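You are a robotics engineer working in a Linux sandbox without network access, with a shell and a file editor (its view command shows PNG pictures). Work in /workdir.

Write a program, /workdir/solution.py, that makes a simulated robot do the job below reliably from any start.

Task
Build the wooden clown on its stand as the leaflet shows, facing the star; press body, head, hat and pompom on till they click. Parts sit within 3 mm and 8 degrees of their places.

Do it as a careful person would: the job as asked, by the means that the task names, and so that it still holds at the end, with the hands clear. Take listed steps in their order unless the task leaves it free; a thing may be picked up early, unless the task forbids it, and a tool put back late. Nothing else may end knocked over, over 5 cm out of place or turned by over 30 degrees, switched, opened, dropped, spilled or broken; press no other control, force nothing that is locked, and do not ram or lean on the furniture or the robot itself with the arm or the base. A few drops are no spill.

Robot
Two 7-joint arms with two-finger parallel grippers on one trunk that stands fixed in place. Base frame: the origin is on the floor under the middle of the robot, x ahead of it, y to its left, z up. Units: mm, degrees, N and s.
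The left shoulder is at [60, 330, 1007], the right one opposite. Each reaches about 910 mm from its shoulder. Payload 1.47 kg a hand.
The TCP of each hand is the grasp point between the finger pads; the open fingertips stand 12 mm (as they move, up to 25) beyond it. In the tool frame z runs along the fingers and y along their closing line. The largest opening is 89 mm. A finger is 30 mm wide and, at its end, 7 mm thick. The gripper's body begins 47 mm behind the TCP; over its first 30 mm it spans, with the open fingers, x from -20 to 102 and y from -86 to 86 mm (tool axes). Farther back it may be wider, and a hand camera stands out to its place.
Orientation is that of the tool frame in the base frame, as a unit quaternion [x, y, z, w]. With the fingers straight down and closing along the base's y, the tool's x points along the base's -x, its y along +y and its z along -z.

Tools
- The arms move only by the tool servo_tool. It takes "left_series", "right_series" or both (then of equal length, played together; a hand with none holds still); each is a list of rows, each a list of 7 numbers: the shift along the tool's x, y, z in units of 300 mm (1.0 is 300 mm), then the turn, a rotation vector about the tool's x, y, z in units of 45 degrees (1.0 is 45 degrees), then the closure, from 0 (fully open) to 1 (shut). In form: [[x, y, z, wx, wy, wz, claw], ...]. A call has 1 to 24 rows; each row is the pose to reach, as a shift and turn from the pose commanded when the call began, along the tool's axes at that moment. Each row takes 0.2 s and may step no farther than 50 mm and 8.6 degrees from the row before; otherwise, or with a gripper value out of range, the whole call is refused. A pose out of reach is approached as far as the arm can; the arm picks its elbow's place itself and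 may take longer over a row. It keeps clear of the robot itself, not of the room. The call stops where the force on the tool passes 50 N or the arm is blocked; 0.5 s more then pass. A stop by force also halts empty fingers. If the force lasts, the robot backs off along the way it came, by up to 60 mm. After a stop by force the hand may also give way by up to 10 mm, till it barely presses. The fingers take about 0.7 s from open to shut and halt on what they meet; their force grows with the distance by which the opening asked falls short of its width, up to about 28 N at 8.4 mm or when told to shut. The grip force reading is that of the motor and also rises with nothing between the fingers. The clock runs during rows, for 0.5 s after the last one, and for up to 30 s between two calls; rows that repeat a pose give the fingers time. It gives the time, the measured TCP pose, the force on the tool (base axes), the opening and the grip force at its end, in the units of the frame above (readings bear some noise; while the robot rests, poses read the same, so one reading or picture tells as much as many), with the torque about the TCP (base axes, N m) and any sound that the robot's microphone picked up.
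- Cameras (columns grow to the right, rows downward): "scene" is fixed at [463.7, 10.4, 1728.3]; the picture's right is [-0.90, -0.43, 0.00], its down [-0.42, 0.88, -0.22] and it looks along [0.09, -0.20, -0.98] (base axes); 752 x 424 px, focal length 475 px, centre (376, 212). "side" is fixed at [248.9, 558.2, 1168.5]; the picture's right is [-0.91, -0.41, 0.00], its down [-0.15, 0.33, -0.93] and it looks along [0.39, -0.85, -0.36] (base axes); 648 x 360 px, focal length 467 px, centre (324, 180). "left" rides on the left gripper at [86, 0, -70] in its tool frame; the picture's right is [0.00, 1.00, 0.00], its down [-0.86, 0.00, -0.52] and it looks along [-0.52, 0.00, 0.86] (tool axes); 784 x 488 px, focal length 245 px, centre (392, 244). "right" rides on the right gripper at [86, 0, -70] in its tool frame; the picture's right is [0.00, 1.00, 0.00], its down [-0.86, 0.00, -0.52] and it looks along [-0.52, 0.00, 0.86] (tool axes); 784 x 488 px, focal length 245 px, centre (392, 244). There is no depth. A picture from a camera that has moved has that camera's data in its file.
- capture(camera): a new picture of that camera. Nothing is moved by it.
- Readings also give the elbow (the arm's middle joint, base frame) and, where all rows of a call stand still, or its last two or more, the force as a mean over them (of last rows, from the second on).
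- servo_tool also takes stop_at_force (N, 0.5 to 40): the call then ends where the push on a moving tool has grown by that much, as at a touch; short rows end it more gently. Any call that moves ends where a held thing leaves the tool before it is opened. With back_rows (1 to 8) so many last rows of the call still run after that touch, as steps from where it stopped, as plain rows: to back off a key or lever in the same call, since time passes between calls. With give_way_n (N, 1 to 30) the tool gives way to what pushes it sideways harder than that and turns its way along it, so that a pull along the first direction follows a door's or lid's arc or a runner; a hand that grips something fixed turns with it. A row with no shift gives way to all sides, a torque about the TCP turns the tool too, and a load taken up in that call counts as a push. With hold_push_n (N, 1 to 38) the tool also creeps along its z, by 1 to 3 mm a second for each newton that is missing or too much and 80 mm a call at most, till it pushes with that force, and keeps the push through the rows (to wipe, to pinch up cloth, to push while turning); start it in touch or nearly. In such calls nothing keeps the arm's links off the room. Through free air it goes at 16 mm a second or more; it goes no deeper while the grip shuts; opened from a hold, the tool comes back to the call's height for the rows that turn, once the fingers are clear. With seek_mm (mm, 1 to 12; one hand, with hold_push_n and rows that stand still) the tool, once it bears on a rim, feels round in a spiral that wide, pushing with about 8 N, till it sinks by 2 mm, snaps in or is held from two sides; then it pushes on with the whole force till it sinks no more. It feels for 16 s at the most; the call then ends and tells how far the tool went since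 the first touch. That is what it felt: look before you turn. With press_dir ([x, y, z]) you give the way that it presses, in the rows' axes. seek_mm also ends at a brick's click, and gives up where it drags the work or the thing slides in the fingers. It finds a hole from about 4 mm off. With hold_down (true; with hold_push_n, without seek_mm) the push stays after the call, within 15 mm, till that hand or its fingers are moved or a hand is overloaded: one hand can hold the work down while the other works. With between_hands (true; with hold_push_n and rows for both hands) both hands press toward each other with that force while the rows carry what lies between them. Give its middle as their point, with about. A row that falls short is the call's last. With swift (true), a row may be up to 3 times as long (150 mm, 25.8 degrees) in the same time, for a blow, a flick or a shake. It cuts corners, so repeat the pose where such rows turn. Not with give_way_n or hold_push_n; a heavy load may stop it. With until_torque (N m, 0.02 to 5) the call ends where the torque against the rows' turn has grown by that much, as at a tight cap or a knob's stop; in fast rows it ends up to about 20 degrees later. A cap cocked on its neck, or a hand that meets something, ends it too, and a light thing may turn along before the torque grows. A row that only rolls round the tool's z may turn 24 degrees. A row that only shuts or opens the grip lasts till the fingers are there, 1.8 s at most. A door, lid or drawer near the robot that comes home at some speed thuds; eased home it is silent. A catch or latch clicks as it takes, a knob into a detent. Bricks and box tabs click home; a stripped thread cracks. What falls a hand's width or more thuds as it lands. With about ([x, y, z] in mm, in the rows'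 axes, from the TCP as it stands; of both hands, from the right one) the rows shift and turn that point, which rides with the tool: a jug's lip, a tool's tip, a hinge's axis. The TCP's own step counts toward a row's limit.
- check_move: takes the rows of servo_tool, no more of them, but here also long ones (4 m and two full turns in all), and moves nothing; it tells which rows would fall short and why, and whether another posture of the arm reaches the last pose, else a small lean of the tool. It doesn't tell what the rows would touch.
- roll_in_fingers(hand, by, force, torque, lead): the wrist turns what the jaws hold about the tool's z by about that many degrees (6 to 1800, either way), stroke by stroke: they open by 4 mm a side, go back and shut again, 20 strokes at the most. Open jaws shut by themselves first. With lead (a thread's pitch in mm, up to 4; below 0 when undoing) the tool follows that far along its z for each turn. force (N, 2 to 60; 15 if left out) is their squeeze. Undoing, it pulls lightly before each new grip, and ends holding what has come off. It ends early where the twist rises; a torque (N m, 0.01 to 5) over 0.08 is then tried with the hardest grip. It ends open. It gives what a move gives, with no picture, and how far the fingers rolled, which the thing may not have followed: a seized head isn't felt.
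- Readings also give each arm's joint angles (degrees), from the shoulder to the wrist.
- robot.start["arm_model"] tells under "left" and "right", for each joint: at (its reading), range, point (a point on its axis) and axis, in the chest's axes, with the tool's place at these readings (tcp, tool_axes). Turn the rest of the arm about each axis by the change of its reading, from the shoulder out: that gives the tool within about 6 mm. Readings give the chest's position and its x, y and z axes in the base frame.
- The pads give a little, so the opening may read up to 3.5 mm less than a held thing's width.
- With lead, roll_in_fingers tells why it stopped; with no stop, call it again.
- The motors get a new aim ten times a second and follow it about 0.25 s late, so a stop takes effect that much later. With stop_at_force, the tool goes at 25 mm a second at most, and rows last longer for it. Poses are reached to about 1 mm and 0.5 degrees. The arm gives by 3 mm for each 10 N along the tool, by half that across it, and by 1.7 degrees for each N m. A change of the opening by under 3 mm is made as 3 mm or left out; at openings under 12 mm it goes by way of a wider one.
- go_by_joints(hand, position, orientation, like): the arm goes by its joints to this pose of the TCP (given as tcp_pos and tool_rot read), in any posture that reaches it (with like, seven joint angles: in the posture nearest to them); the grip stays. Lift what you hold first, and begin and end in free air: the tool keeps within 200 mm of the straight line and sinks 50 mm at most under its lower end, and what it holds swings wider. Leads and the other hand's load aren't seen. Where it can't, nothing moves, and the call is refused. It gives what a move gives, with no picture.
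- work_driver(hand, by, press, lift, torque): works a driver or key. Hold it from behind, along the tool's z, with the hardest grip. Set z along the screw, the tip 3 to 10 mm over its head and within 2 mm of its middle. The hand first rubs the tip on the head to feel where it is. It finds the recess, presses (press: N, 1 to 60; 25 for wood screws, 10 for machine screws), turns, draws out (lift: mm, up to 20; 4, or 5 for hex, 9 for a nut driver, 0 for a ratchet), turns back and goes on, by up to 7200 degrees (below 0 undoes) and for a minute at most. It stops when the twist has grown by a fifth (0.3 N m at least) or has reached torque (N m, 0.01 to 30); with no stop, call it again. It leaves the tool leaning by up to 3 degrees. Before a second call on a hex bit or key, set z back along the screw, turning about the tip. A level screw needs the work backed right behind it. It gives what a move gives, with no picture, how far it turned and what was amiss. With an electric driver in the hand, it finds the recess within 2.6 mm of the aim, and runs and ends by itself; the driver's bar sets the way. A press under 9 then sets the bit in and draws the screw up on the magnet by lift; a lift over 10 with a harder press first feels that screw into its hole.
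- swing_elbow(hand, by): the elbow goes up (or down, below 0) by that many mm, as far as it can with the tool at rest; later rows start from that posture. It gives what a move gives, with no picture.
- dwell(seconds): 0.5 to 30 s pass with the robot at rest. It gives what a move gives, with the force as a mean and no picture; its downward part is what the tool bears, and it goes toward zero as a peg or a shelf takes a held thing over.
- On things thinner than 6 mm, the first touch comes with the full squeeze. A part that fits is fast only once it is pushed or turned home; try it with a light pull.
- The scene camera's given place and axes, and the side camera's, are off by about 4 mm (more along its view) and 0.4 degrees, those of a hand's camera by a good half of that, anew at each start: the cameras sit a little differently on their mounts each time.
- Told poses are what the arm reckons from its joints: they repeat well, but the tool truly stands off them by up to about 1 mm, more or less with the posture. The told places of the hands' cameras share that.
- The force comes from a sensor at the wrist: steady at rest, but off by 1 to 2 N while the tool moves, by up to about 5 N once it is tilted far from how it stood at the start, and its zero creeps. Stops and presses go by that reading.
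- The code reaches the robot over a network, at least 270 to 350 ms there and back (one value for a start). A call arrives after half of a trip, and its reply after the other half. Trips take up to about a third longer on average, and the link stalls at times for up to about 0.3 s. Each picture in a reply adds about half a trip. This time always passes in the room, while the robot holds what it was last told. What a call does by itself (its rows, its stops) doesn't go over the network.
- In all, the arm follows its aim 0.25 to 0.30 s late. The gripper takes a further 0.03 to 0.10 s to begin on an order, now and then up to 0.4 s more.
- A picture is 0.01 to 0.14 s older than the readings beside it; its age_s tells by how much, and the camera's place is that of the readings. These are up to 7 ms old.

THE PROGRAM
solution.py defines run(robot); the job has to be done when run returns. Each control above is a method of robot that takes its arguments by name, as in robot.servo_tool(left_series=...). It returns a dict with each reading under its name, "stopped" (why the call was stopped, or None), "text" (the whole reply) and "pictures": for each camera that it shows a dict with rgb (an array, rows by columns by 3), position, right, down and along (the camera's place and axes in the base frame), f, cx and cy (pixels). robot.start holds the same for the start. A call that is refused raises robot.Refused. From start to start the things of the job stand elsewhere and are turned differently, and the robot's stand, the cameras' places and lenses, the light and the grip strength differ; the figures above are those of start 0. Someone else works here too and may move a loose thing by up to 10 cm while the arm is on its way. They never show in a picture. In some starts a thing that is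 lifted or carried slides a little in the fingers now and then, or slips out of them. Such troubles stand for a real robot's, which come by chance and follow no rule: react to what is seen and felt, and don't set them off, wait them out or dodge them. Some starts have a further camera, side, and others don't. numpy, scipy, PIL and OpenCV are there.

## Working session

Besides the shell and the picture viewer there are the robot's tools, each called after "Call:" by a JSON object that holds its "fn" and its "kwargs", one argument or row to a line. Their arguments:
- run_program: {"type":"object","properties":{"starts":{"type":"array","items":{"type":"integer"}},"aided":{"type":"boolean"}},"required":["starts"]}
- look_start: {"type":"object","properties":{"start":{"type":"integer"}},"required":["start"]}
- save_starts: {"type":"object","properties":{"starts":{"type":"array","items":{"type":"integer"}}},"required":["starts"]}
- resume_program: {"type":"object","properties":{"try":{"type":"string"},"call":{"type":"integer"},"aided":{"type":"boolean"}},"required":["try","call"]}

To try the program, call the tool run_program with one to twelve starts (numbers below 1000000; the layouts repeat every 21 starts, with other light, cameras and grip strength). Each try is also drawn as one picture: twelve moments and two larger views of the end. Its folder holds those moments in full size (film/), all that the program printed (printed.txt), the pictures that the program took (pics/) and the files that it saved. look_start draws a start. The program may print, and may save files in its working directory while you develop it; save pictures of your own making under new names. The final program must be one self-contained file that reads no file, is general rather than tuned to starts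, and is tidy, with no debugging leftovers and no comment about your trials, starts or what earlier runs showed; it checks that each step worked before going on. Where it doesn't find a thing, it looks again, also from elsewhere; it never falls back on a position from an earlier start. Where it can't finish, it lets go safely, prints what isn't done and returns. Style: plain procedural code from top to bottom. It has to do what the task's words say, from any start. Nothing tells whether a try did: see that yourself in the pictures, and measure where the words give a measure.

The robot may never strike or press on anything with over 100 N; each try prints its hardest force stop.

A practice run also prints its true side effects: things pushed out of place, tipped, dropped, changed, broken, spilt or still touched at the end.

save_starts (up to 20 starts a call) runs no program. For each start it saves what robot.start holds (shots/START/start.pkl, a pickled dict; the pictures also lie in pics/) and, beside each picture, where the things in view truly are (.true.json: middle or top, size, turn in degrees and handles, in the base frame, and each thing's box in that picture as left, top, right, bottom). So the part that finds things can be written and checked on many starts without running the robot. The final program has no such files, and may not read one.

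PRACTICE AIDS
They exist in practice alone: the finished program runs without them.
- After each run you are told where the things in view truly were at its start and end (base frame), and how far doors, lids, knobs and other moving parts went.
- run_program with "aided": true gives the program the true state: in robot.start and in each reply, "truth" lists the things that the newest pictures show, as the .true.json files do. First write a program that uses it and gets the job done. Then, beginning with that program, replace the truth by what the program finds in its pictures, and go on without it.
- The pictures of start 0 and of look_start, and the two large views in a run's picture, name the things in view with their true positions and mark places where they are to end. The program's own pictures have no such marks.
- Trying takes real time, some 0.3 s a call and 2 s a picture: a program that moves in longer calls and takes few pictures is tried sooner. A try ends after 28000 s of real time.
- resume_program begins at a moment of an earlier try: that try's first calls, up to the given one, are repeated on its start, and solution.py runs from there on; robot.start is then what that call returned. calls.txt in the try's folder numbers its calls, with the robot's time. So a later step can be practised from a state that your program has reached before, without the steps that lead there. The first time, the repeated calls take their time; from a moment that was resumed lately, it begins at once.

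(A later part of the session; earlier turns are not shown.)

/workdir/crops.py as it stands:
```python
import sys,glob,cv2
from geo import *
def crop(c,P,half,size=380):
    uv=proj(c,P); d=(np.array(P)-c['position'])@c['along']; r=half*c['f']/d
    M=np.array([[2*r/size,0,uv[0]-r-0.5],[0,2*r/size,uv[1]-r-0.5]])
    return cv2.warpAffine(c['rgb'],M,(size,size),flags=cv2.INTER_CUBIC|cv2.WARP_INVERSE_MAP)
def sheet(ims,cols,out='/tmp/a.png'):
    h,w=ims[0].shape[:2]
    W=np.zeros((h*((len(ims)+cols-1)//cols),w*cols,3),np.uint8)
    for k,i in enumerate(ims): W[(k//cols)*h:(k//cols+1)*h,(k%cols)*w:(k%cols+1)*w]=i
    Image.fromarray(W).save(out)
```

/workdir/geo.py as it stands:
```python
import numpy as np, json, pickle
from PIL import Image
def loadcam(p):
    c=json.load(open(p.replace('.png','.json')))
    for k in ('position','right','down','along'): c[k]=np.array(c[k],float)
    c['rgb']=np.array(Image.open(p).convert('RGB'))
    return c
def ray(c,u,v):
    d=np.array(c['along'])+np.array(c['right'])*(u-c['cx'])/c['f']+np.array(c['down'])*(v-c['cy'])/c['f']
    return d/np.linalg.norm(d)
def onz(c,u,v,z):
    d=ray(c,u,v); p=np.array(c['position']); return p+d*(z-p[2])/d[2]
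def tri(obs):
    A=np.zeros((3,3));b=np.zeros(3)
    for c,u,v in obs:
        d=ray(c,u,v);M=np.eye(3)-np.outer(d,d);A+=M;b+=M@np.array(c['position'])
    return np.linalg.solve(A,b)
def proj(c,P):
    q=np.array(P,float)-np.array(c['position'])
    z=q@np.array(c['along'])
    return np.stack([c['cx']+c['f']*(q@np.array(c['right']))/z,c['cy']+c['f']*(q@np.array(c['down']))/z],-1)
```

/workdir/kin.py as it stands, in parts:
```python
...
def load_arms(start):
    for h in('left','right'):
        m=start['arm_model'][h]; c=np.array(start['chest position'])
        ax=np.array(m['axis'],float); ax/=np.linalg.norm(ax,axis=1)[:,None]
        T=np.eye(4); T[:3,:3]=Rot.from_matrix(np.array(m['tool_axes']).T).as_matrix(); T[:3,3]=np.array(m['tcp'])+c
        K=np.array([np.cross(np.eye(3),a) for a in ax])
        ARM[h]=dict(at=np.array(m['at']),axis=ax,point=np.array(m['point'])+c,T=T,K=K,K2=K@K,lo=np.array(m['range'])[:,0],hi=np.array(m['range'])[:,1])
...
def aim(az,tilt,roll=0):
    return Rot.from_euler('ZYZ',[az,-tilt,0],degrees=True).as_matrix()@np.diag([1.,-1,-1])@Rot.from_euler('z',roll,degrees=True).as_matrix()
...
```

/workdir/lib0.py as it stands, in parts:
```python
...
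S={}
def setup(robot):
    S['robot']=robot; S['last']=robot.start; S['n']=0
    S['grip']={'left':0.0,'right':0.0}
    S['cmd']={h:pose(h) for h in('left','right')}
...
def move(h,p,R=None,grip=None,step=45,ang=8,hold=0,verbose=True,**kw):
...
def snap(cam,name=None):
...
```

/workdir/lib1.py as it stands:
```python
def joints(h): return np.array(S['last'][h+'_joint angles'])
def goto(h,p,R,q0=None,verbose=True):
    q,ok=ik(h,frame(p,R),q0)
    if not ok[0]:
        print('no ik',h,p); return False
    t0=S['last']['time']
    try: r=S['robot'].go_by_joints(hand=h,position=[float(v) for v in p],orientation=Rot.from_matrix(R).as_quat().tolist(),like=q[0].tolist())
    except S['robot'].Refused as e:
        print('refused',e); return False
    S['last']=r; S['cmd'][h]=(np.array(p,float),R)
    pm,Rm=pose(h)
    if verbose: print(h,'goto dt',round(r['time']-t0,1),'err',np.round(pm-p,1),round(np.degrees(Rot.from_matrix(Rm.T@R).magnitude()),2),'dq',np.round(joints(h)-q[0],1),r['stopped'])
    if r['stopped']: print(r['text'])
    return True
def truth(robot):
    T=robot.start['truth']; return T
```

Call:
{"fn": "run_program", "kwargs": {
  "starts": [12],
  "aided": true
}}

```text
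start 12: the program ran to its end; ended at 451 s after 268 calls; force stops 0; side effects: clown leg on the floor; pressed on flush door leaf with the arm or base; picture: runs/005_start12/film.png
truly, at the start (base frame, mm): doll stand middle [700.0, -145.0, 777.0], turned -90.0 degrees; clown shoe middle [776.0, -308.0, 747.0], turned -132.0 degrees; ankle frill middle [650.0, -52.0, 744.0], turned -60.0 degrees; striped leg bead middle [560.0, 121.0, 752.0], turned -8.0 degrees; clown arm middle [613.0, -110.0, 745.0], turned 32.0 degrees; clown shoe middle [805.0, -83.0, 747.0], turned 122.0 degrees; ankle frill middle [565.0, -444.0, 744.0], turned -180.0 degrees; striped leg bead middle [594.0, -215.0, 752.0], turned -74.0 degrees; clown arm middle [747.0, -229.0, 745.0], turned 134.0 degrees; neck ruff middle [626.0, -293.0, 744.0], turned -80.0 degrees; yarn hair ring middle [798.0, -166.0, 744.0], turned -35.0 degrees; wooden balloon middle [725.0, 17.0, 801.0], turned -90.0 degrees; clown body middle [654.0, -451.0, 759.0], turned -116.0 degrees; clown head middle [560.0, -306.0, 756.0], turned 2.0 degrees; clown hat middle [573.0, -162.0, 756.0], turned 29.0 degrees; pompom middle [693.0, -51.0, 748.0], turned 95.0 degrees
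truly, at the end (base frame, mm): doll stand middle [700.0, -145.0, 777.0], turned -90.0 degrees; clown shoe middle [682.0, -272.0, 747.0], turned -122.0 degrees; ankle frill middle [650.0, -52.0, 744.0], turned -60.0 degrees; striped leg bead middle [560.0, 121.0, 752.0], turned -8.0 degrees; clown arm middle [613.0, -110.0, 745.0], turned 32.0 degrees; clown shoe middle [805.0, -83.0, 747.0], turned 122.0 degrees; ankle frill middle [564.0, -444.0, 744.0], turned 180.0 degrees; striped leg bead middle [517.0, -194.0, 13.0], turned -92.0 degrees; clown arm middle [750.0, -226.0, 745.0], turned 130.0 degrees; neck ruff middle [626.0, -294.0, 744.0], turned -79.0 degrees; yarn hair ring middle [799.0, -167.0, 744.0], turned -40.0 degrees; wooden balloon middle [725.0, 17.0, 801.0], turned -90.0 degrees; clown body middle [652.0, -454.0, 759.0], turned -116.0 degrees; clown head middle [560.0, -306.0, 756.0], turned 2.0 degrees; clown hat middle [573.0, -162.0, 756.0], turned 29.0 degrees; pompom middle [693.0, -51.0, 748.0], turned 95.0 degrees
ight hand out of reach, approached as far as the arm can: row 2 (row 2: the arm would meet the other arm; short by 14.0 mm and 0.0 degrees)
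right joints allow a turn about the tool's z of: [20.0, -250.0]
chest position: [0.0, -0.0, 1007.0]
chest axes: [[1.0, 0.0, 0.0], [0.0, 1.0, 0.0], [0.0, 0.0, 1.0]]
hardest press of base, trunk or arm so far: 75 N
stops so far: 15
time: 403.1
left_tcp_pos: [568.9, -91.1, 913.8]
left_tool_rot: [0.56, -0.424, 0.561, 0.438]
left_force: [2.6, 1.6, -10.8]
left_moment: [-0.59, 0.38, -0.15]
left_width: 88.9
left_grasp_force: 0.5
left_joint angles: [12.4, 34.0, 14.0, 113.5, 121.6, 65.0, -155.9]
left_elbow: [257.9, 273.1, 1221.9]
right_tcp_pos: [693.3, -49.8, 881.6]
right_tool_rot: [0.964, -0.082, 0.251, 0.018]
right_force: [-2.0, -0.7, 10.8]
right_moment: [0.09, 0.86, 0.1]
right_width: 32.8
right_grasp_force: 0.1
right_joint angles: [33.2, 34.1, -7.6, 93.2, -25.0, 31.4, 56.6]
right_elbow: [236.9, -221.9, 1220.0]
right hand out of reach, approached as far as the arm can: row 1 (row 1: the arm would meet the other arm; short by 36.0 mm and 0.0 degrees)
right joints allow a turn about the tool's z of: [20.0, -250.0]
chest position: [0.0, -0.0, 1007.0]
chest axes: [[1.0, 0.0, 0.0], [0.0, 1.0, 0.0], [0.0, 0.0, 1.0]]
hardest press of base, trunk or arm so far: 75 N
stops so far: 15
== arm {'name': 'clown arm', 'centre': [747.0, -229.0, 745.0], 'size': [52.0, 16.0, 25.0], 'yaw': 134.0, 'tilt': 67, 'foot_top_z': [731.0, 760.0]} -46.0
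right goto dt 2.8 err [0.1 0.9 0.3] 0.18 dq [ 0.6  0.1 -0.8 -0.3  0.8  0.1 -0.6] None
right t 412.5 at [ 747.7 -229.4  771.4] err [ 0.3 -0.   0.8] 0.04 F [0.1, -0.1, 0.2] w 32.8 0.0 q [21.5, 50.1, -10.4, 83.0, -31.4, 36.8, 85.5] None []
right t 415.1 at [ 747.7 -229.1  771.7] err [0.3 0.3 1.1] 0.04 F [-0.5, -0.3, 2.1] w 13.7 27.9 q [21.6, 50.1, -10.5, 83.0, -31.4, 36.8, 85.6] None []
right t 417.6 at [ 747.2 -229.7  921.5] err [-0.2 -0.3  0.9] 0.04 F [0.2, 0.0, 0.4] w 13.7 27.6 q [21.3, 36.9, -8.5, 80.1, -27.1, 51.3, 76.0] None []
right goto dt 5.3 err [ 0.8 -0.5  0.1] 0.26 dq [-0.7  0.   0.7  0.   0.2 -0.1 -0.3] None
right t 435.9 at [ 582.2 -145.8  999.3] err [-0.  -0.3  1. ] 0.13 F [-0.5, 0.6, 0.2] w 13.7 27.8 q [-16.6, 50.1, 12.8, 99.3, 93.8, 117.9, -142.6] None []
right goto dt 4.6 err [-0.3  0.1 -0.3] 0.27 dq [ 0.9  0.  -1.1  0.2  0.4 -0.3 -0. ] None
right t 446.2 at [ 747.2 -228.8  771.7] err [-0.2  0.6  0.1] 0.27 F [-0.8, 0.4, 1.6] w 13.7 27.7 q [21.8, 50.0, -10.6, 83.3, -31.7, 36.6, 86.0] None []
```

```bash
cd /workdir; grep -vE "^(left_|right_|chest|time|stops|hardest|right joints|left joints)" runs/005_start12/printed.txt | cut -c1-215 | sed 's/err \[[^]]*\]//' | head -120
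```

```text
left goto dt 3.9  0.15 dq [-0.7  0.1  0.6 -0.1  0.8  0.  -0.6] None
right goto dt 4.3  0.31 dq [-0.9 -0.   1.7  0.2  4.8 -0.5 -3.9] None
right goto dt 3.2  0.26 dq [ 0.2 -0.1 -0.   0.1  1.3 -0.  -1. ] None
no ik left [700, 100, 980]
left goto dt 5.3  0.29 dq [-0.4  0.2  0.5 -0.1  0.1 -0.1 -0.3] None
left t 71.3 at [570.7 -86.5 913.9]  0.06 F [0.3, 0.3, -0.6] w 88.9 0.1 q [12.2, 33.5, 13.6, 113.7, 120.9, 64.7, -156.2] None []
== hat {'name': 'clown hat', 'centre': [573.0, -162.0, 756.0], 'size': [29.0, 29.0, 33.0], 'yaw': 29.0, 'tilt': 0, 'foot_top_z': [740.0, 773.0]} 18.132864911074034
refused it found no way there; nothing moved
== bead {'name': 'striped leg bead', 'centre': [594.0, -215.0, 752.0], 'size': [26.0, 26.0, 24.0], 'yaw': -74.0, 'tilt': 0, 'foot_top_z': [740.0, 764.0]} 12.153364170253656
right goto dt 3.2  0.09 dq [-1.8 -0.   2.1 -0.1  1.4  0.2 -1.3] None
right t 79.2 at [ 587.4 -216.4  769.9]  0.09 F [-0.1, 0.0, 0.2] w 41.8 0.1 q [10.6, 32.8, 1.9, 142.0, 1.3, -39.6, -1.7] None []
right t 81.3 at [ 587.2 -216.4  769.9]  0.19 F [-0.3, -0.1, 0.4] w 25.6 27.7 q [10.6, 32.7, 1.9, 142.0, 1.3, -39.6, -1.7] None []
right t 83.7 at [ 586.9 -216.9  919.9]  0.34 F [-0.3, -0.1, 0.1] w 25.6 27.8 q [10.2, 3.3, 2.3, 145.9, 1.6, -13.9, -1.4] None []
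refused it found no way there; nothing moved
the right forearm leant on something, up to 30 N
stopped in row 6 (right hand): the arm was blocked; the commanded pose is now the measured one
the right forearm leant on something, up to 31 N
stopped in row 2 (right hand): the arm was blocked; the commanded pose is now the measured one
the right forearm leant on something, up to 22 N
stopped in row 7 (right hand): the arm was blocked (forearm on something outside); the commanded pose is now the measured one
right t 99.5 at [ 576.  -118.7 1015.7]  76.18 F [0.1, 0.0, 0.0] w 25.6 27.5 q [-59.8, 59.7, 91.5, 105.3, -15.9, 57.3, -68.1] stopped in row 2 (right hand): the arm was blocked; the commanded pose
the right forearm leant on something, up to 41 N
stopped in row 2 (right hand): the arm was blocked; the commanded pose is now the measured one
the right forearm leant on something, up to 38 N
stopped in row 2 (right hand): the arm was blocked; the commanded pose is now the measured one
refused it found no way there; nothing moved
right t 104.0 at [ 572.7 -114.2 1013.1]  82.44 F [0.2, -0.2, 0.0] w 25.6 27.3 q [-60.8, 54.4, 89.4, 107.8, -9.4, 53.7, -71.1] stopped in row 2 (right hand): the arm was blocked (forearm on som
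the right forearm leant on something, up to 47 N
stopped in row 2 (right hand): the arm was blocked (forearm on something outside); the commanded pose is now the measured one
the right forearm leant on something, up to 48 N
heard: thud
stopped in row 2 (right hand): the arm was blocked (forearm on something outside); the commanded pose is now the measured one
the right forearm leant on something, up to 32 N
heard: thud
stopped in row 2 (right hand): the arm was blocked (forearm on something outside); the commanded pose is now the measured one
== frill {'name': 'ankle frill', 'centre': [565.0, -444.0, 744.0], 'size': [26.0, 26.0, 8.0], 'yaw': -180.0, 'tilt': 0, 'foot_top_z': [740.0, 748.0]} -12.720873294402947
right goto dt 3.5  0.29 dq [-5.2 -0.2  5.  -0.2 -0.6  0.6  0.4] None
right t 115.5 at [ 558.6 -442.5  769.6]  0.1 F [-0.1, 0.1, 0.2] w 42.5 0.1 q [-12.4, 31.2, -0.5, 147.3, -0.5, -43.6, 0.5] None []
right t 117.4 at [ 558.5 -442.4  769.6]  0.12 F [-0.1, 0.1, 0.3] w 25.6 28.1 q [-12.4, 31.1, -0.5, 147.4, -0.5, -43.5, 0.5] None []
right t 119.9 at [ 557.6 -442.5  919.6]  0.18 F [-0.2, 0.1, 0.7] w 25.6 27.8 q [-12.2, -1.2, -0.8, 151.8, -1.0, -15.6, 0.7] None []
refused it found no way there; nothing moved
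right hand out of reach, approached as far as the arm can: row 2 (row 2: joint 6 at its end (1 is at the shoulder); short by 4.0 mm and 4.0 degrees)
right t 135.4 at [ 582.  -146.6  997.9]  0.23 F [-0.2, 0.7, 0.5] w 25.6 27.8 q [-18.8, 89.7, 46.8, 53.6, -110.6, -94.1, 51.8] None []
the right forearm leant on something, up to 26 N
stopped in row 6 (right hand): the arm was blocked; the commanded pose is now the measured one
right goto dt 3.4  0.17 dq [-3.5 -0.   3.5 -0.1 -0.1  0.3  0.1] None
right t 143.3 at [ 557.9 -442.2  770.9]  0.11 F [0.0, 0.0, 0.4] w 25.6 27.7 q [-12.6, 30.8, -0.1, 147.6, 0.1, -43.4, 0.0] None []
== shoe {'name': 'clown shoe', 'centre': [776.0, -308.0, 747.0], 'size': [23.0, 41.0, 13.0], 'yaw': -132.0, 'tilt': 0, 'foot_top_z': [740.0, 753.0]} -42.0
right goto dt 3.3  0.26 dq [ 0.9  0.1 -1.2  0.1  0.7 -0.4 -0.5] None
right t 155.8 at [ 771.  -303.2  769.7]  0.28 F [0.0, 0.2, 0.3] w 38.5 0.0 q [21.5, 51.5, -18.4, 87.3, -57.4, 25.6, 104.3] None []
right t 157.7 at [ 770.8 -303.4  769.5]  0.28 F [-0.2, 0.1, 0.3] w 0.0 22.5 q [21.4, 51.5, -18.4, 87.4, -57.4, 25.6, 104.3] None []
right t 160.4 at [ 770.6 -302.7  920.5]  0.26 F [-0.3, 0.0, 0.4] w 0.0 22.3 q [19.5, 34.9, -13.6, 89.7, -48.9, 36.1, 87.5] None []
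right goto dt 5.3  0.33 dq [ 0.3  0.1 -0.2 -0.1 -0.4 -0.   0.3] None
right t 178.6 at [ 582.3 -143.8  997.9]  0.32 F [0.2, 0.7, 1.0] w 0.0 22.9 q [-16.1, 50.1, 12.3, 99.3, 94.1, 118.0, -142.9] None []
right goto dt 4.6  0.33 dq [ 0.5  0.1 -0.8  0.   0.2 -0.3 -0.2] None
right t 189.1 at [ 770.4 -303.5  770.2]  0.37 F [-0.3, -0.3, 0.3] w 0.0 22.8 q [21.1, 51.2, -17.9, 87.4, -58.1, 26.0, 104.6] None []
== body {'name': 'clown body', 'centre': [654.0, -451.0, 759.0], 'size': [57.0, 38.0, 76.0], 'yaw': -116.0, 'tilt': 90, 'foot_top_z': [740.0, 778.0]} -26.0
right goto dt 3.0  0.23 dq [ 0.5 -0.  -0.4  0.1 -0.1 -0.2  0.3] None
right t 201.6 at [ 664.3 -456.2  773.4]  0.3 F [0.3, 0.0, 0.6] w 72.7 0.1 q [-7.2, 34.1, -4.6, 111.6, -11.1, 15.3, 25.8] None []
right t 203.5 at [ 664.7 -456.2  772.9]  0.3 F [-0.3, 0.0, 0.7] w 56.9 27.7 q [-7.2, 34.2, -4.6, 111.5, -11.1, 15.3, 25.8] None []
right t 206.1 at [ 664.4 -456.2  923.3]  0.23 F [-0.4, -0.3, 0.5] w 56.9 28.0 q [-8.2, 18.2, -2.6, 107.7, -8.1, 35.0, 21.5] None []
right goto dt 4.2  0.29 dq [-8.7 -0.2  8.5  0.1  0.8  0.2 -0.4] None
right t 223.2 at [ 581.8 -136.7 1008.2]  0.31 F [0.4, 0.3, 0.4] w 56.9 28.2 q [-22.5, 50.0, 21.3, 100.7, 90.9, 112.4, -142.5] None []
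right goto dt 3.3  0.41 dq [ 1.1 -0.2 -1.3  0.4  0.9 -0.5 -0.7] None
right t 232.2 at [ 665.8 -456.5  775.9]  0.05 F [0.1, -0.2, 3.0] w 56.9 27.7 q [-6.9, 34.0, -4.8, 111.3, -9.5, 15.7, 24.2] None []
== head {'name': 'clown head', 'centre': [560.0, -306.0, 756.0], 'size': [46.0, 52.0, 60.0], 'yaw': 2.0, 'tilt': 116, 'foot_top_z': [713.0, 800.0]} 0
right goto dt 2.9  0.37 dq [-5.7  0.1  5.6 -0.1  0.3  0.2 -0. ] None
right t 245.0 at [ 557.2 -297.9  777.5]  0.15 F [0.1, -0.2, 0.3] w 61.9 0.1 q [5.6, 17.8, -2.6, 139.6, -7.6, 2.7, 10.7] None []
right t 246.9 at [ 557.1 -297.8  777.5]  0.04 F [0.1, -0.2, 0.4] w 46.1 28.0 q [5.5, 17.8, -2.5, 139.6, -7.6, 2.7, 10.7] None []
right t 249.3 at [ 557.6 -298.1  926.8]  0.08 F [-0.1, 0.2, 0.3] w 46.1 27.3 q [3.4, -3.4, 0.6, 135.0, -2.7, 28.5, 6.1] None []
right goto dt 3.9  0.26 dq [ 4.1 -0.2 -3.8  0.1 -0.3 -0.5  0.3] None
right t 266.7 at [ 573.9 -140.3  992.5]  0.19 F [-0.6, 0.6, 0.8] w 46.1 27.7 q [-14.1, 49.5, 10.0, 101.3, 95.0, 119.3, -144.2] None []
right goto dt 2.9  0.19 dq [-5.4 -0.   5.3 -0.   0.9 -0.  -0.7] None
right t 275.4 at [ 557.2 -297.6  777.8]  0.22 F [0.3, -0.6, 0.1] w 46.1 27.6 q [5.6, 17.7, -2.5, 139.7, -6.6, 2.5, 9.8] None []
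== ruff {'name': 'neck ruff', 'centre': [626.0, -293.0, 744.0], 'size': [53.0, 53.0, 8.0], 'yaw': -80.0, 'tilt': 0, 'foot_top_z': [740.0, 748.0]} 3.7401621774319294
right goto dt 2.4  0.32 dq [ 2.8  0.1 -2.7 -0.1  0.6  0.1 -0.1] None
right t 288.6 at [ 621.2 -293.   768.4]  0.32 F [0.2, -0.2, 0.4] w 68.4 0.1 q [5.3, 34.8, -1.5, 137.3, -0.1, -37.0, 0.9] None []
right t 290.5 at [ 621.  -293.1  768.5]  0.32 F [0.0, 0.1, 0.6] w 52.9 27.9 q [5.3, 34.7, -1.5, 137.3, -0.1, -37.0, 0.9] None []
right t 293.0 at [ 621.  -293.5  917.8]  0.36 F [-0.2, -0.4, 0.3] w 52.9 27.8 q [6.7, 7.3, -2.7, 141.2, 1.1, -13.4, -0.6] None []
refused it found no way there; nothing moved
the right forearm leant on something, up to 40 N
stopped in row 6 (right hand): the arm was blocked; the commanded pose is now the measured one
the right forearm leant on something, up to 79 N
stopped in row 2 (right hand): the arm was blocked; the commanded pose is now the measured one
the right forearm leant on something, up to 13 N
stopped in row 2 (right hand): the arm was blocked; the commanded pose is now the measured one
the right forearm leant on something, up to 68 N
stopped in row 2 (right hand): the arm was blocked (forearm on something outside); the commanded pose is now the measured one
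right t 307.2 at [ 598.2 -189.4  985.8]  94.26 F [-0.1, -0.1, 0.4] w 52.9 27.6 q [-81.3, 33.8, 92.1, 133.9, -35.0, 10.9, -10.7] stopped in row 2 (right hand): the arm was blocked (forearm on s
the right forearm leant on something, up to 42 N
stopped in row 2 (right hand): the arm was blocked (forearm on something outside); the commanded pose is now the measured one
the right forearm leant on something, up to 89 N
stopped in row 2 (right hand): the arm was blocked; the commanded pose is now the measured one
right goto dt 3.1  0.21 dq [-3.1 -0.1  3.3  0.1  0.6 -0.  -0.8] None
right t 315.6 at [ 621.9 -293.   769.2]  0.14 F [0.1, 0.1, 0.4] w 52.9 27.3 q [3.6, 34.7, -0.2, 137.3, -0.8, -37.0, 0.5] None []
== ring {'name': 'yarn hair ring', 'centre': [798.0, -166.0, 744.0], 'size': [44.0, 44.0, 8.0], 'yaw': -35.0, 'tilt': 0, 'foot_top_z': [740.0, 748.0]} 12.528807709151511
right goto dt 3.3  0.15 dq [-0.7  0.1  0.6  0.  -1.  -0.1  0.5] None
right t 328.9 at [ 792.1 -167.1  769.3]  0.15 F [-0.3, -0.1, 0.5] w 59.8 0.1 q [12.5, 54.6, -0.1, 92.2, -0.9, -11.8, 0.7] None []
right t 331.0 at [ 792.1 -167.1  769.4]  0.09 F [-0.1, -0.1, 2.7] w 43.9 27.4 q [12.4, 54.6, 0.0, 92.2, -0.9, -11.9, 0.7] None []
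right t 333.6 at [ 791.6 -167.1  919.1]  0.05 F [0.0, -0.1, 0.2] w 43.9 27.7 q [12.1, 36.2, 0.4, 95.9, -1.0, 2.8, 0.6] None []
right goto dt 3.9  0.32 dq [-3.5 -0.1  3.4  0.1  0.6 -0.  -0.4] None
right t 350.6 at [ 582.3 -145.8  999.1]  0.09 F [0.0, 0.6, 0.6] w 43.6 26.4 q [-17.3, 50.1, 13.6, 99.6, 93.5, 117.3, -142.6] None []
right goto dt 3.1  0.17 dq [-0.2 -0.   0.2 -0.1  0.   0.3 -0.3] None
right t 359.7 at [ 792.4 -167.2  769.8]  0.26 F [0.5, 0.2, 0.8] w 43.6 26.9 q [12.3, 54.5, 0.2, 92.1, 0.0, -11.6, -0.4] None []
== pompom {'name': 'pompom', 'centre': [693.0, -51.0, 748.0], 'size': [17.0, 17.0, 16.0], 'yaw': 95.0, 'tilt': 0, 'foot_top_z': [740.0, 756.0]} -10
right goto dt 2.7  0.11 dq [-0.1 -0.   0.  -0.   0.3 -0.  -0.3] None
right hand out of reach, approached as far as the arm can: row 2 (row 2: the arm would meet the other arm; short by 30.0 mm and 0.0 degrees)
right t 369.8 at [693.5 -49.9 881.2]  1.24 F [-2.4, -0.6, 10.2] w 33.5 0.0 q [32.0, 34.2, -6.3, 92.8, -25.6, 32.0, 56.8] None []
right hand out of reach, approached as far as the arm can: row 1 (row 1: the arm would meet the other arm; short by 14.0 mm and 0.0 degrees)
right t 371.3 at [693.6 -50.  881.5]  1.06 F [-2.1, -1.2, 9.9] w 0.0 22.8 q [32.2, 34.2, -6.5, 92.8, -25.7, 31.9, 57.1] None []
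right hand out of reach, approached as far as the arm can: row 1 (row 1: the arm would meet the other arm; short by 37.0 mm and 0.0 degrees)
right t 373.4 at [692.6 -51.7 914.2]  0.75 F [0.3, 0.2, 1.0] w 0.0 23.1 q [33.3, 31.0, -7.3, 93.0, -26.7, 34.2, 57.1] None []
right goto dt 4.7  0.13 dq [ 1.5 -0.  -1.6 -0.  -0.3  0.1  0.1] None
right t 391.6 at [ 582.  -142.4  999.5]  0.29 F [0.0, 0.3, 0.6] w 0.0 22.5 q [-16.6, 50.1, 13.2, 99.5, 93.8, 117.5, -142.9] None []
right goto dt 4.1  0.26 dq [ 1.3  0.  -1.5  0.1  1.  -0.3 -0.3] None
right t 400.7 at [693.1 -50.1 880.3]  0.57 F [-2.0, -0.3, 8.3] w 0.0 22.9 q [33.7, 34.2, -8.2, 93.3, -25.5, 31.3, 57.5] None []
right hand out of reach, approached as far as the arm can: row 2 (row 2: the arm would meet the other arm; short by 14.0 mm and 0.0 degrees)
right hand out of reach, approached as far as the arm can: row 1 (row 1: the arm would meet the other arm; short by 36.0 mm and 0.0 degrees)
== arm {'name': 'clown arm', 'centre': [747.0, -229.0, 745.0], 'size': [52.0, 16.0, 25.0], 'yaw': 134.0, 'tilt': 67, 'foot_top_z': [731.0, 760.0]} -46.0
right goto dt 2.8  0.18 dq [ 0.6  0.1 -0.8 -0.3  0.8  0.1 -0.6] None
```

View /workdir/runs/005_start12/film.png

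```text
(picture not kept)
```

```bash
cd /workdir
python3 - <<'E'
from crops import *
ims=[]
for n,half in (('body',55),('head',45),('arm',40),('ring',35),('frill',30)):
    for j in range(5):
        c=loadcam(f'runs/005_start12/{n}_side{j}.png')
        ims.append(crop(c,[580,-120,1000],half,360))
sheet(ims,5)
E
```

```text
(no output)
```

View /tmp/a.png

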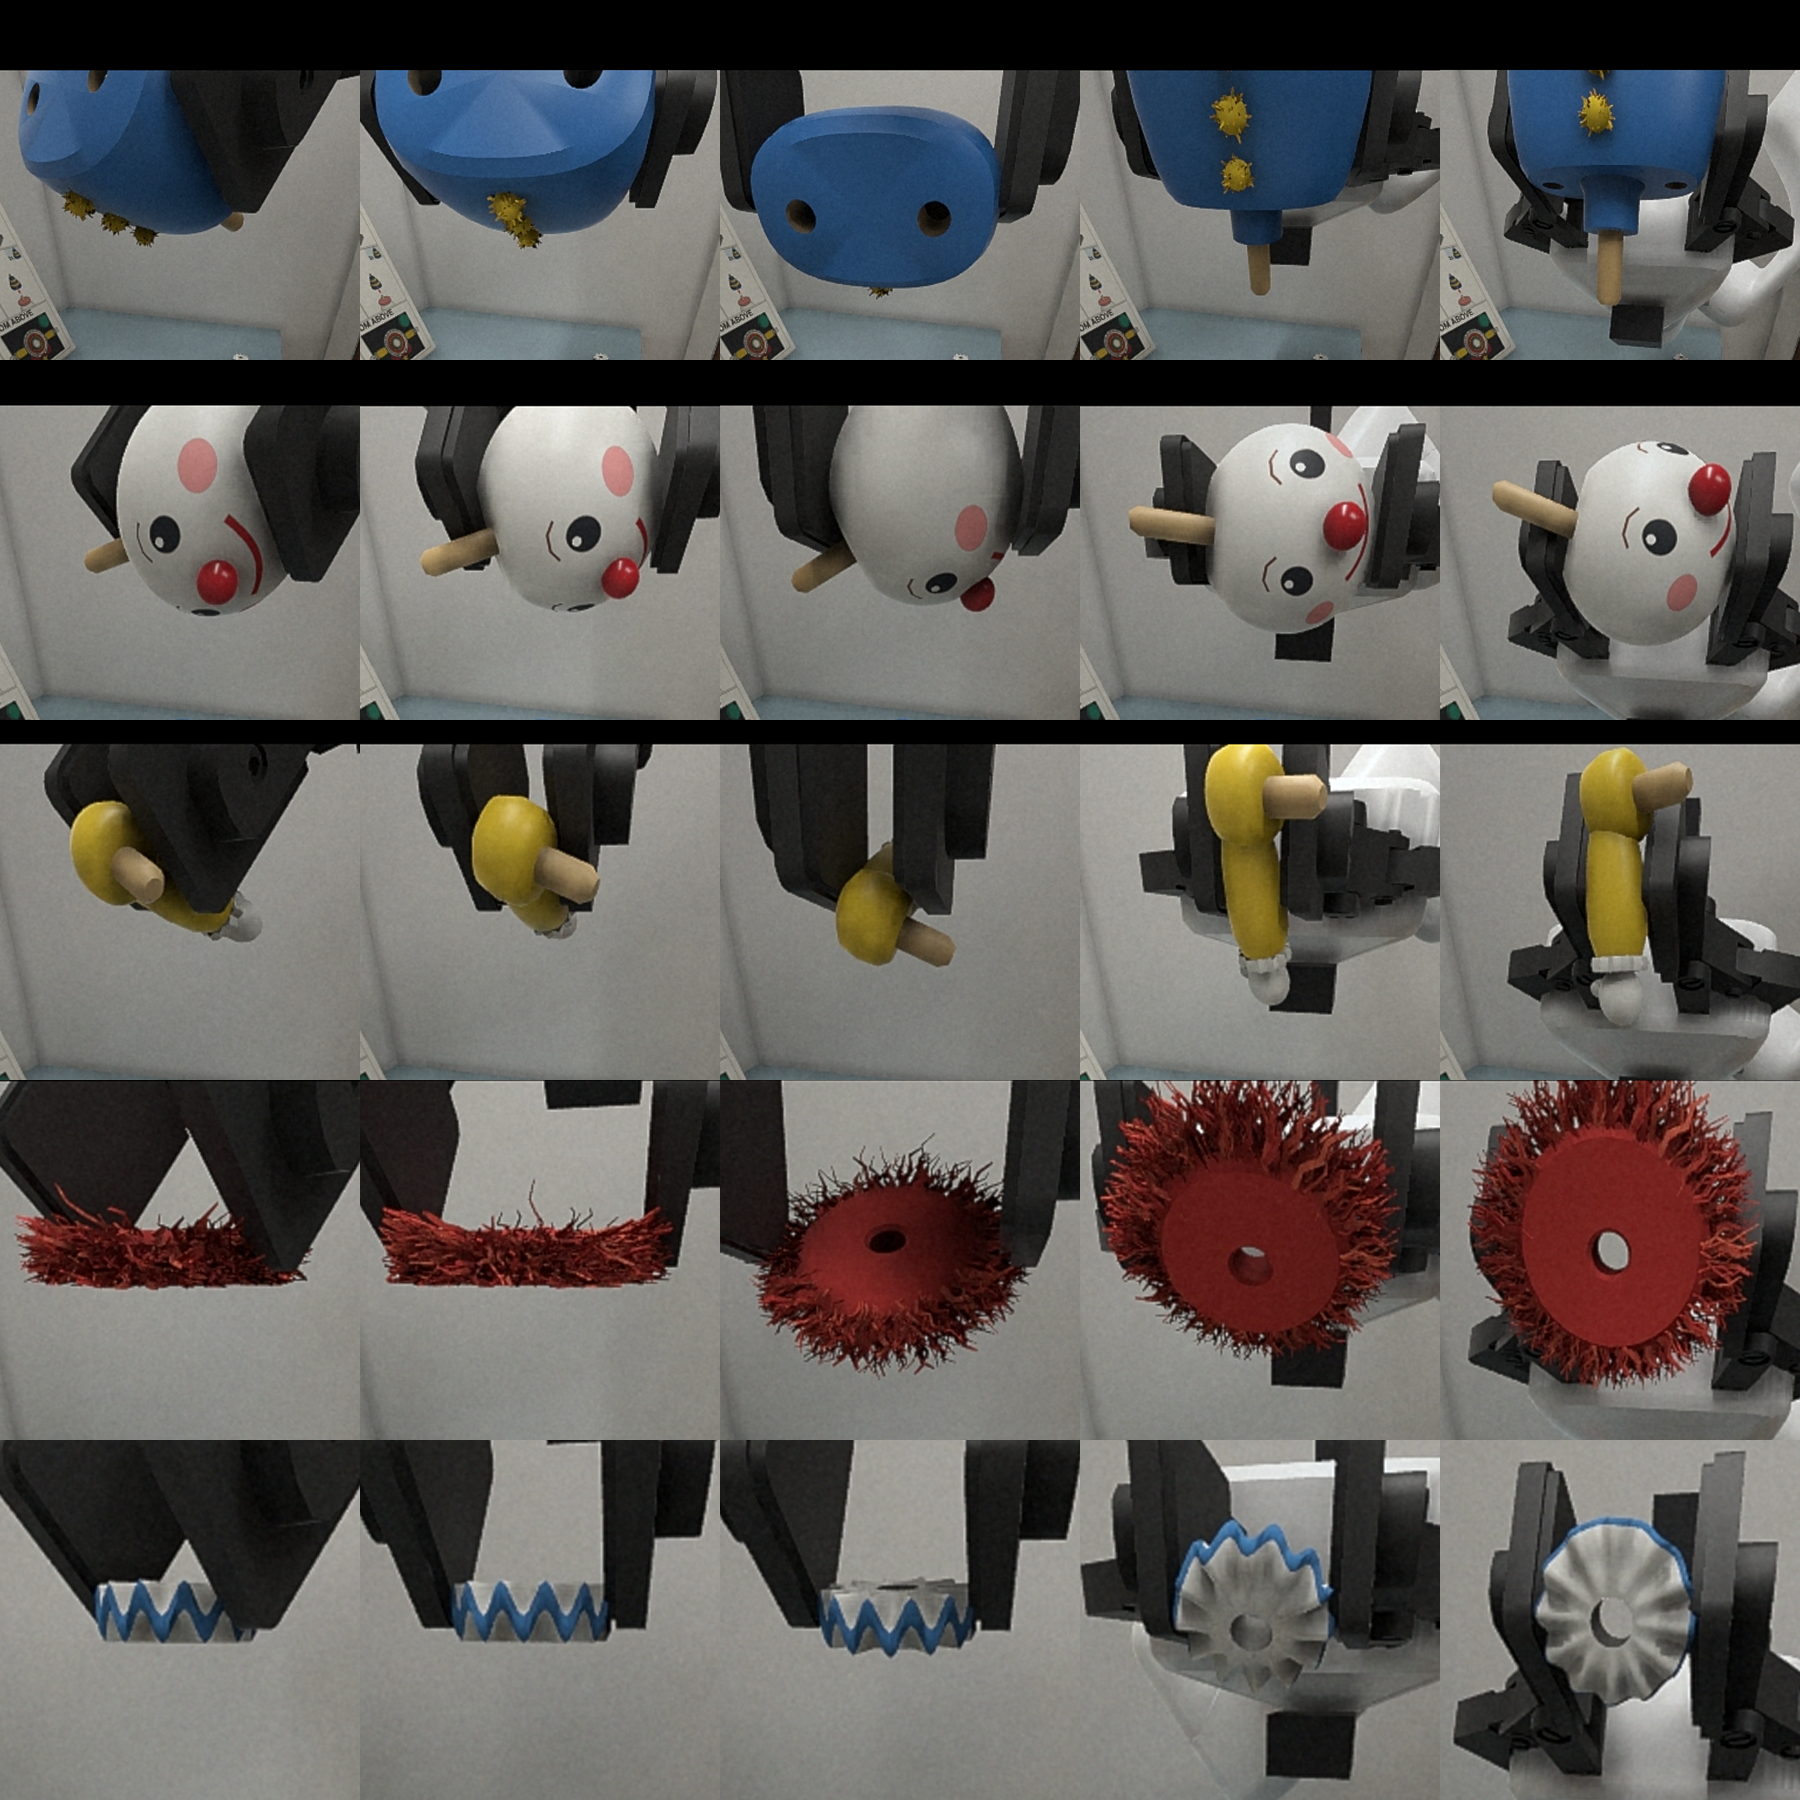

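```bash
cd /workdir; cat > e5.py <<'E'
def tipz(w): return 12+np.sqrt(55**2-(35.465-(88.9-w)/2)**2)-42.04
def find(robot,t0):
    r=robot.capture(camera='right')
    us=[u for u in r['truth'] if u['name']==t0['name'] and np.linalg.norm(np.array(u['centre'][:2])-t0['centre'][:2])<110]
    return min(us,key=lambda u:np.linalg.norm(np.array(u['centre'][:2])-t0['centre'][:2])) if us else t0
def run(robot):
    setup(robot); load_arms(robot.start)
    goto('left',[450,300,1050],aim(0,30)); goto('right',[520,-300,1000],aim(0,45))
    k=0
    for p,az,t,roll in (([650,-150,950],0,45,0),([650,-350,950],0,45,0),([650,-250,950],30,20,0),([650,-250,950],0,10,90),([650,-250,950],0,10,-90),([700,-250,950],0,10,160),([600,-100,900],20,75,0)):
        goto('right',p,aim(az,t,roll),verbose=False); snap('right',f'calR{k}');k+=1
    R=aim(15,45); p=np.array([700,-145,900.]); goto('right',p,R)
    for d in ([0,0,0],[.5,0,0],[0,.5,0],[0,0,-.5],[-1,0,0],[0,-1,0],[0,0,-5],[0,0,-5],[0,0,-10],[.3,0,0],[0,.3,0],[0,0,-20],[0,0,10]):
        p=p+d; print(d,end=' '); move('right',p,R,step=5); print('   hold',end=' '); move('right',p,R,hold=2)
    for j,(p,az,t) in enumerate((([680,-150,850],15,45),([600,-150,830],5,85),([630,-215,830],40,80),([620,-80,870],-15,70),([640,-10,900],25,70))):
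        goto('right',np.array(p)+[0,0,70],aim(az,t)); move('right',p,aim(az,t)); snap('right',f'stand{j}'); move('right',np.array(p)+[0,0,70],aim(az,t))
    goto('right',[520,-300,1000],aim(0,45))
    for p,az,t,roll in (([650,150,980],0,45,0),([650,-50,980],-30,45,0),([650,50,980],-30,20,0),([650,50,980],0,10,90),([650,50,980],0,10,-90),([600,0,940],-20,75,0)):
        goto('left',p,aim(az,t,roll),verbose=False); snap('left',f'calL{k}');k+=1
    P=np.array([620,-60,1020.])
    RL=aim(-70,75); pl=P-100*aim(-70,90)[:,2]-RL@np.array([85.6,0,-70.4]); back=pl+[-80,220,40]
    goto('left',back,RL)
    T=truth(robot)
    for i in (14,7,1,9,15,11,8,12):
        t=T[i]; nm=t['name'].split()[-1]
        for rep in range(3):
            c=np.array(t['centre'],float)
            az=np.degrees(np.arctan2(c[1]+330,c[0]-60)); tilt=45; w=t['size'][0]; zc=741.5
            if nm=='shoe': az=(t['yaw']+90+90)%180-90
            if nm=='body': az=(t['yaw']+90+90)%180-90; zc=748; c[:2]+=np.array([-np.sin(np.radians(t['yaw'])),np.cos(np.radians(t['yaw']))])*14; tilt=20
            if nm=='arm': az=(t['yaw']+90)%180-90; w=16; tilt=30
            if nm=='pompom': az=0; tilt=30
            if nm=='balloon': zc=835; c[0]=730
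            if nm in('body','head'): c[:2]-=9*np.array([np.cos(np.radians(az)),np.sin(np.radians(az))])
            R=aim(az,tilt); corner=np.array([-15,0,tipz(w)]); p=np.array([c[0],c[1],zc])-R@corner
            wo=min(88,w+16)
            S['grip']['right']=1-wo/88.9
            if not goto('right',p+[0,0,140],R): return
            move('right',p+[0,0,40],R,verbose=False)
            u=find(robot,t)
            if u['centre']==t['centre']: break
            t=u; move('right',p+[0,0,140],R,verbose=False)
        print('==',nm,t,az)
        snap('right',nm+'_pre')
        move('right',p,R,step=15,stop_at_force=6)
        move('right',p,R,grip=1.0,hold=3); snap('right',nm+'_held0')
        move('right',p+[0,0,150],R); snap('right',nm+'_held1')
        inh=R.T@(np.array(t['centre'])-p)
        for j,(a,tt,roll) in enumerate(((50,tilt,0),(50,100,0))):
            Q=aim(a,tt,roll)
            if not goto('right',P-Q@inh+([0,0,-15] if nm=='balloon' else 0),Q): break
            pl2=pl+([-20,55,0] if nm in('balloon','body') else 0)
            goto('left',pl2+[-20,60,0],RL,verbose=False); move('left',pl2,RL,verbose=False); snap('left',f'{nm}_side{j}'); move('left',pl2+[-20,60,0],RL,verbose=False); goto('left',back,RL,verbose=False)
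        goto('right',p+[0,0,150],R); move('right',p+[0,0,1],R,step=30,stop_at_force=5); snap('right',nm+'_held2')
        move('right',S['cmd']['right'][0],R,grip=1-wo/88.9,hold=3,verbose=False); move('right',p+[0,0,140],R,verbose=False)
E
cat lib0.py kin.py lib1.py e5.py > solution.py
```

```text
(no output)
```

Call:
{"fn": "run_program", "kwargs": {
  "starts": [12],
  "aided": true
}}

```text
start 12: the program ran to its end; ended at 499 s after 252 calls; force stops 0; side effects: none; picture: runs/006_start12/film.png
truly, at the start (base frame, mm): doll stand middle [700.0, -145.0, 777.0], turned -90.0 degrees; clown shoe middle [776.0, -308.0, 747.0], turned -132.0 degrees; ankle frill middle [650.0, -52.0, 744.0], turned -60.0 degrees; striped leg bead middle [560.0, 121.0, 752.0], turned -8.0 degrees; clown arm middle [613.0, -110.0, 745.0], turned 32.0 degrees; clown shoe middle [805.0, -83.0, 747.0], turned 122.0 degrees; ankle frill middle [565.0, -444.0, 744.0], turned -180.0 degrees; striped leg bead middle [594.0, -215.0, 752.0], turned -74.0 degrees; clown arm middle [747.0, -229.0, 745.0], turned 134.0 degrees; neck ruff middle [626.0, -293.0, 744.0], turned -80.0 degrees; yarn hair ring middle [798.0, -166.0, 744.0], turned -35.0 degrees; wooden balloon middle [725.0, 17.0, 801.0], turned -90.0 degrees; clown body middle [654.0, -451.0, 759.0], turned -116.0 degrees; clown head middle [560.0, -306.0, 756.0], turned 2.0 degrees; clown hat middle [573.0, -162.0, 756.0], turned 29.0 degrees; pompom middle [693.0, -51.0, 748.0], turned 95.0 degrees
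truly, at the end (base frame, mm): doll stand middle [700.0, -145.0, 777.0], turned -90.0 degrees; clown shoe middle [772.0, -307.0, 747.0], turned -120.0 degrees; ankle frill middle [650.0, -52.0, 744.0], turned -60.0 degrees; striped leg bead middle [560.0, 121.0, 752.0], turned -8.0 degrees; clown arm middle [613.0, -110.0, 745.0], turned 32.0 degrees; clown shoe middle [805.0, -83.0, 747.0], turned 122.0 degrees; ankle frill middle [565.0, -444.0, 744.0], turned -180.0 degrees; striped leg bead middle [594.0, -216.0, 752.0], turned -73.0 degrees; clown arm middle [708.0, -229.0, 747.0], turned 153.0 degrees; neck ruff middle [626.0, -293.0, 744.0], turned -80.0 degrees; yarn hair ring middle [798.0, -166.0, 744.0], turned -35.0 degrees; wooden balloon middle [773.0, 20.0, 756.0], turned -96.0 degrees; clown body middle [649.0, -447.0, 759.0], turned -115.0 degrees; clown head middle [560.0, -306.0, 756.0], turned 2.0 degrees; clown hat middle [573.0, -163.0, 756.0], turned 29.0 degrees; pompom middle [692.0, -52.0, 748.0], turned 98.0 degrees
s stretched; short by 37.0 mm and 4.0 degrees)
right joints allow a turn about the tool's z of: [280.0, -70.0]
chest position: [0.0, -0.0, 1007.0]
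chest axes: [[1.0, 0.0, 0.0], [0.0, 1.0, 0.0], [0.0, 0.0, 1.0]]
hardest press of base, trunk or arm so far: 31 N
stops so far: 2
right goto dt 4.7 err [-0.3 -0.4 -0.5] 0.24 dq [ 0.3 -0.  -0.4  0.2  0.5 -0.4 -0.5] None
== body {'name': 'clown body', 'centre': [654.0, -451.0, 759.0], 'size': [57.0, 38.0, 76.0], 'yaw': -116.0, 'tilt': 90, 'foot_top_z': [740.0, 778.0]} -26.0
right t 449.6 at [ 664.5 -455.8  772.7] err [-0.1  0.4 -0.5] 0.24 F [-0.3, -0.4, 0.5] w 72.4 0.0 q [-7.3, 34.2, -4.4, 111.6, -10.3, 15.1, 24.8] None []
right t 451.5 at [ 664.5 -455.7  773.1] err [-0.1  0.5 -0.1] 0.24 F [-0.4, -0.4, 0.4] w 56.9 28.6 q [-7.3, 34.1, -4.4, 111.7, -10.3, 15.1, 24.8] None []
right t 453.9 at [ 664.  -456.   922.3] err [-0.6  0.2 -0.9] 0.22 F [0.1, -0.3, -0.2] w 56.9 27.8 q [-8.3, 18.2, -2.6, 107.9, -7.6, 34.9, 20.8] None []
right goto dt 2.7 err [0.  1.1 0.9] 0.22 dq [-0.8 -0.1  1.  -0.  -0.4 -0.1  0.2] None
right goto dt 3.9 err [-0.4 -0.1 -0.3] 0.2 dq [  30.1  -38.3  -33.7    7.9  189.   133.1 -148.6] None
refused it found no way there; nothing moved
right t 495.2 at [ 664.7 -451.5  779.1] err [0.1 4.7 4.9] 1.42 F [0.4, -0.8, 2.3] w 56.9 27.8 q [-28.1, 58.6, 41.1, 71.7, 123.3, -48.4, -128.4] stopped in row 16 (right hand): the force on the tool changed by as much as was asked; the commanded pose now lies on the row's line, as far along as the tool got []
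time: 495.2
left_tcp_pos: [522.1, 210.7, 959.2]
left_tool_rot: [0.649, -0.456, 0.5, 0.347]
left_force: [0.8, 0.1, -0.6]
left_moment: [-0.09, 0.0, -0.11]
left_width: 88.9
left_grasp_force: 0.0
left_joint angles: [-8.1, 3.6, -4.2, 137.4, 86.5, 73.7, -139.7]
left_elbow: [130.1, 344.0, 1296.0]
right_tcp_pos: [664.7, -451.5, 779.1]
right_tool_rot: [0.959, -0.216, 0.179, 0.034]
right_force: [0.4, -0.8, 2.3]
right_moment: [-0.02, -0.02, 0.04]
right_width: 56.9
right_grasp_force: 27.8
right_joint angles: [-28.1, 58.6, 41.1, 71.7, 123.3, -48.4, -128.4]
right_elbow: [314.9, -427.0, 1125.9]
right joints allow a turn about the tool's z of: [330.0, -50.0]
chest position: [0.0, -0.0, 1007.0]
chest axes: [[1.0, 0.0, 0.0], [0.0, 1.0, 0.0], [0.0, 0.0, 1.0]]
hardest press of base, trunk or arm so far: 31 N
stops so far: 2
stopped in row 16 (right hand): the force on the tool changed by as much as was asked; the commanded pose now lies on the row's line, as far along as the tool got
```

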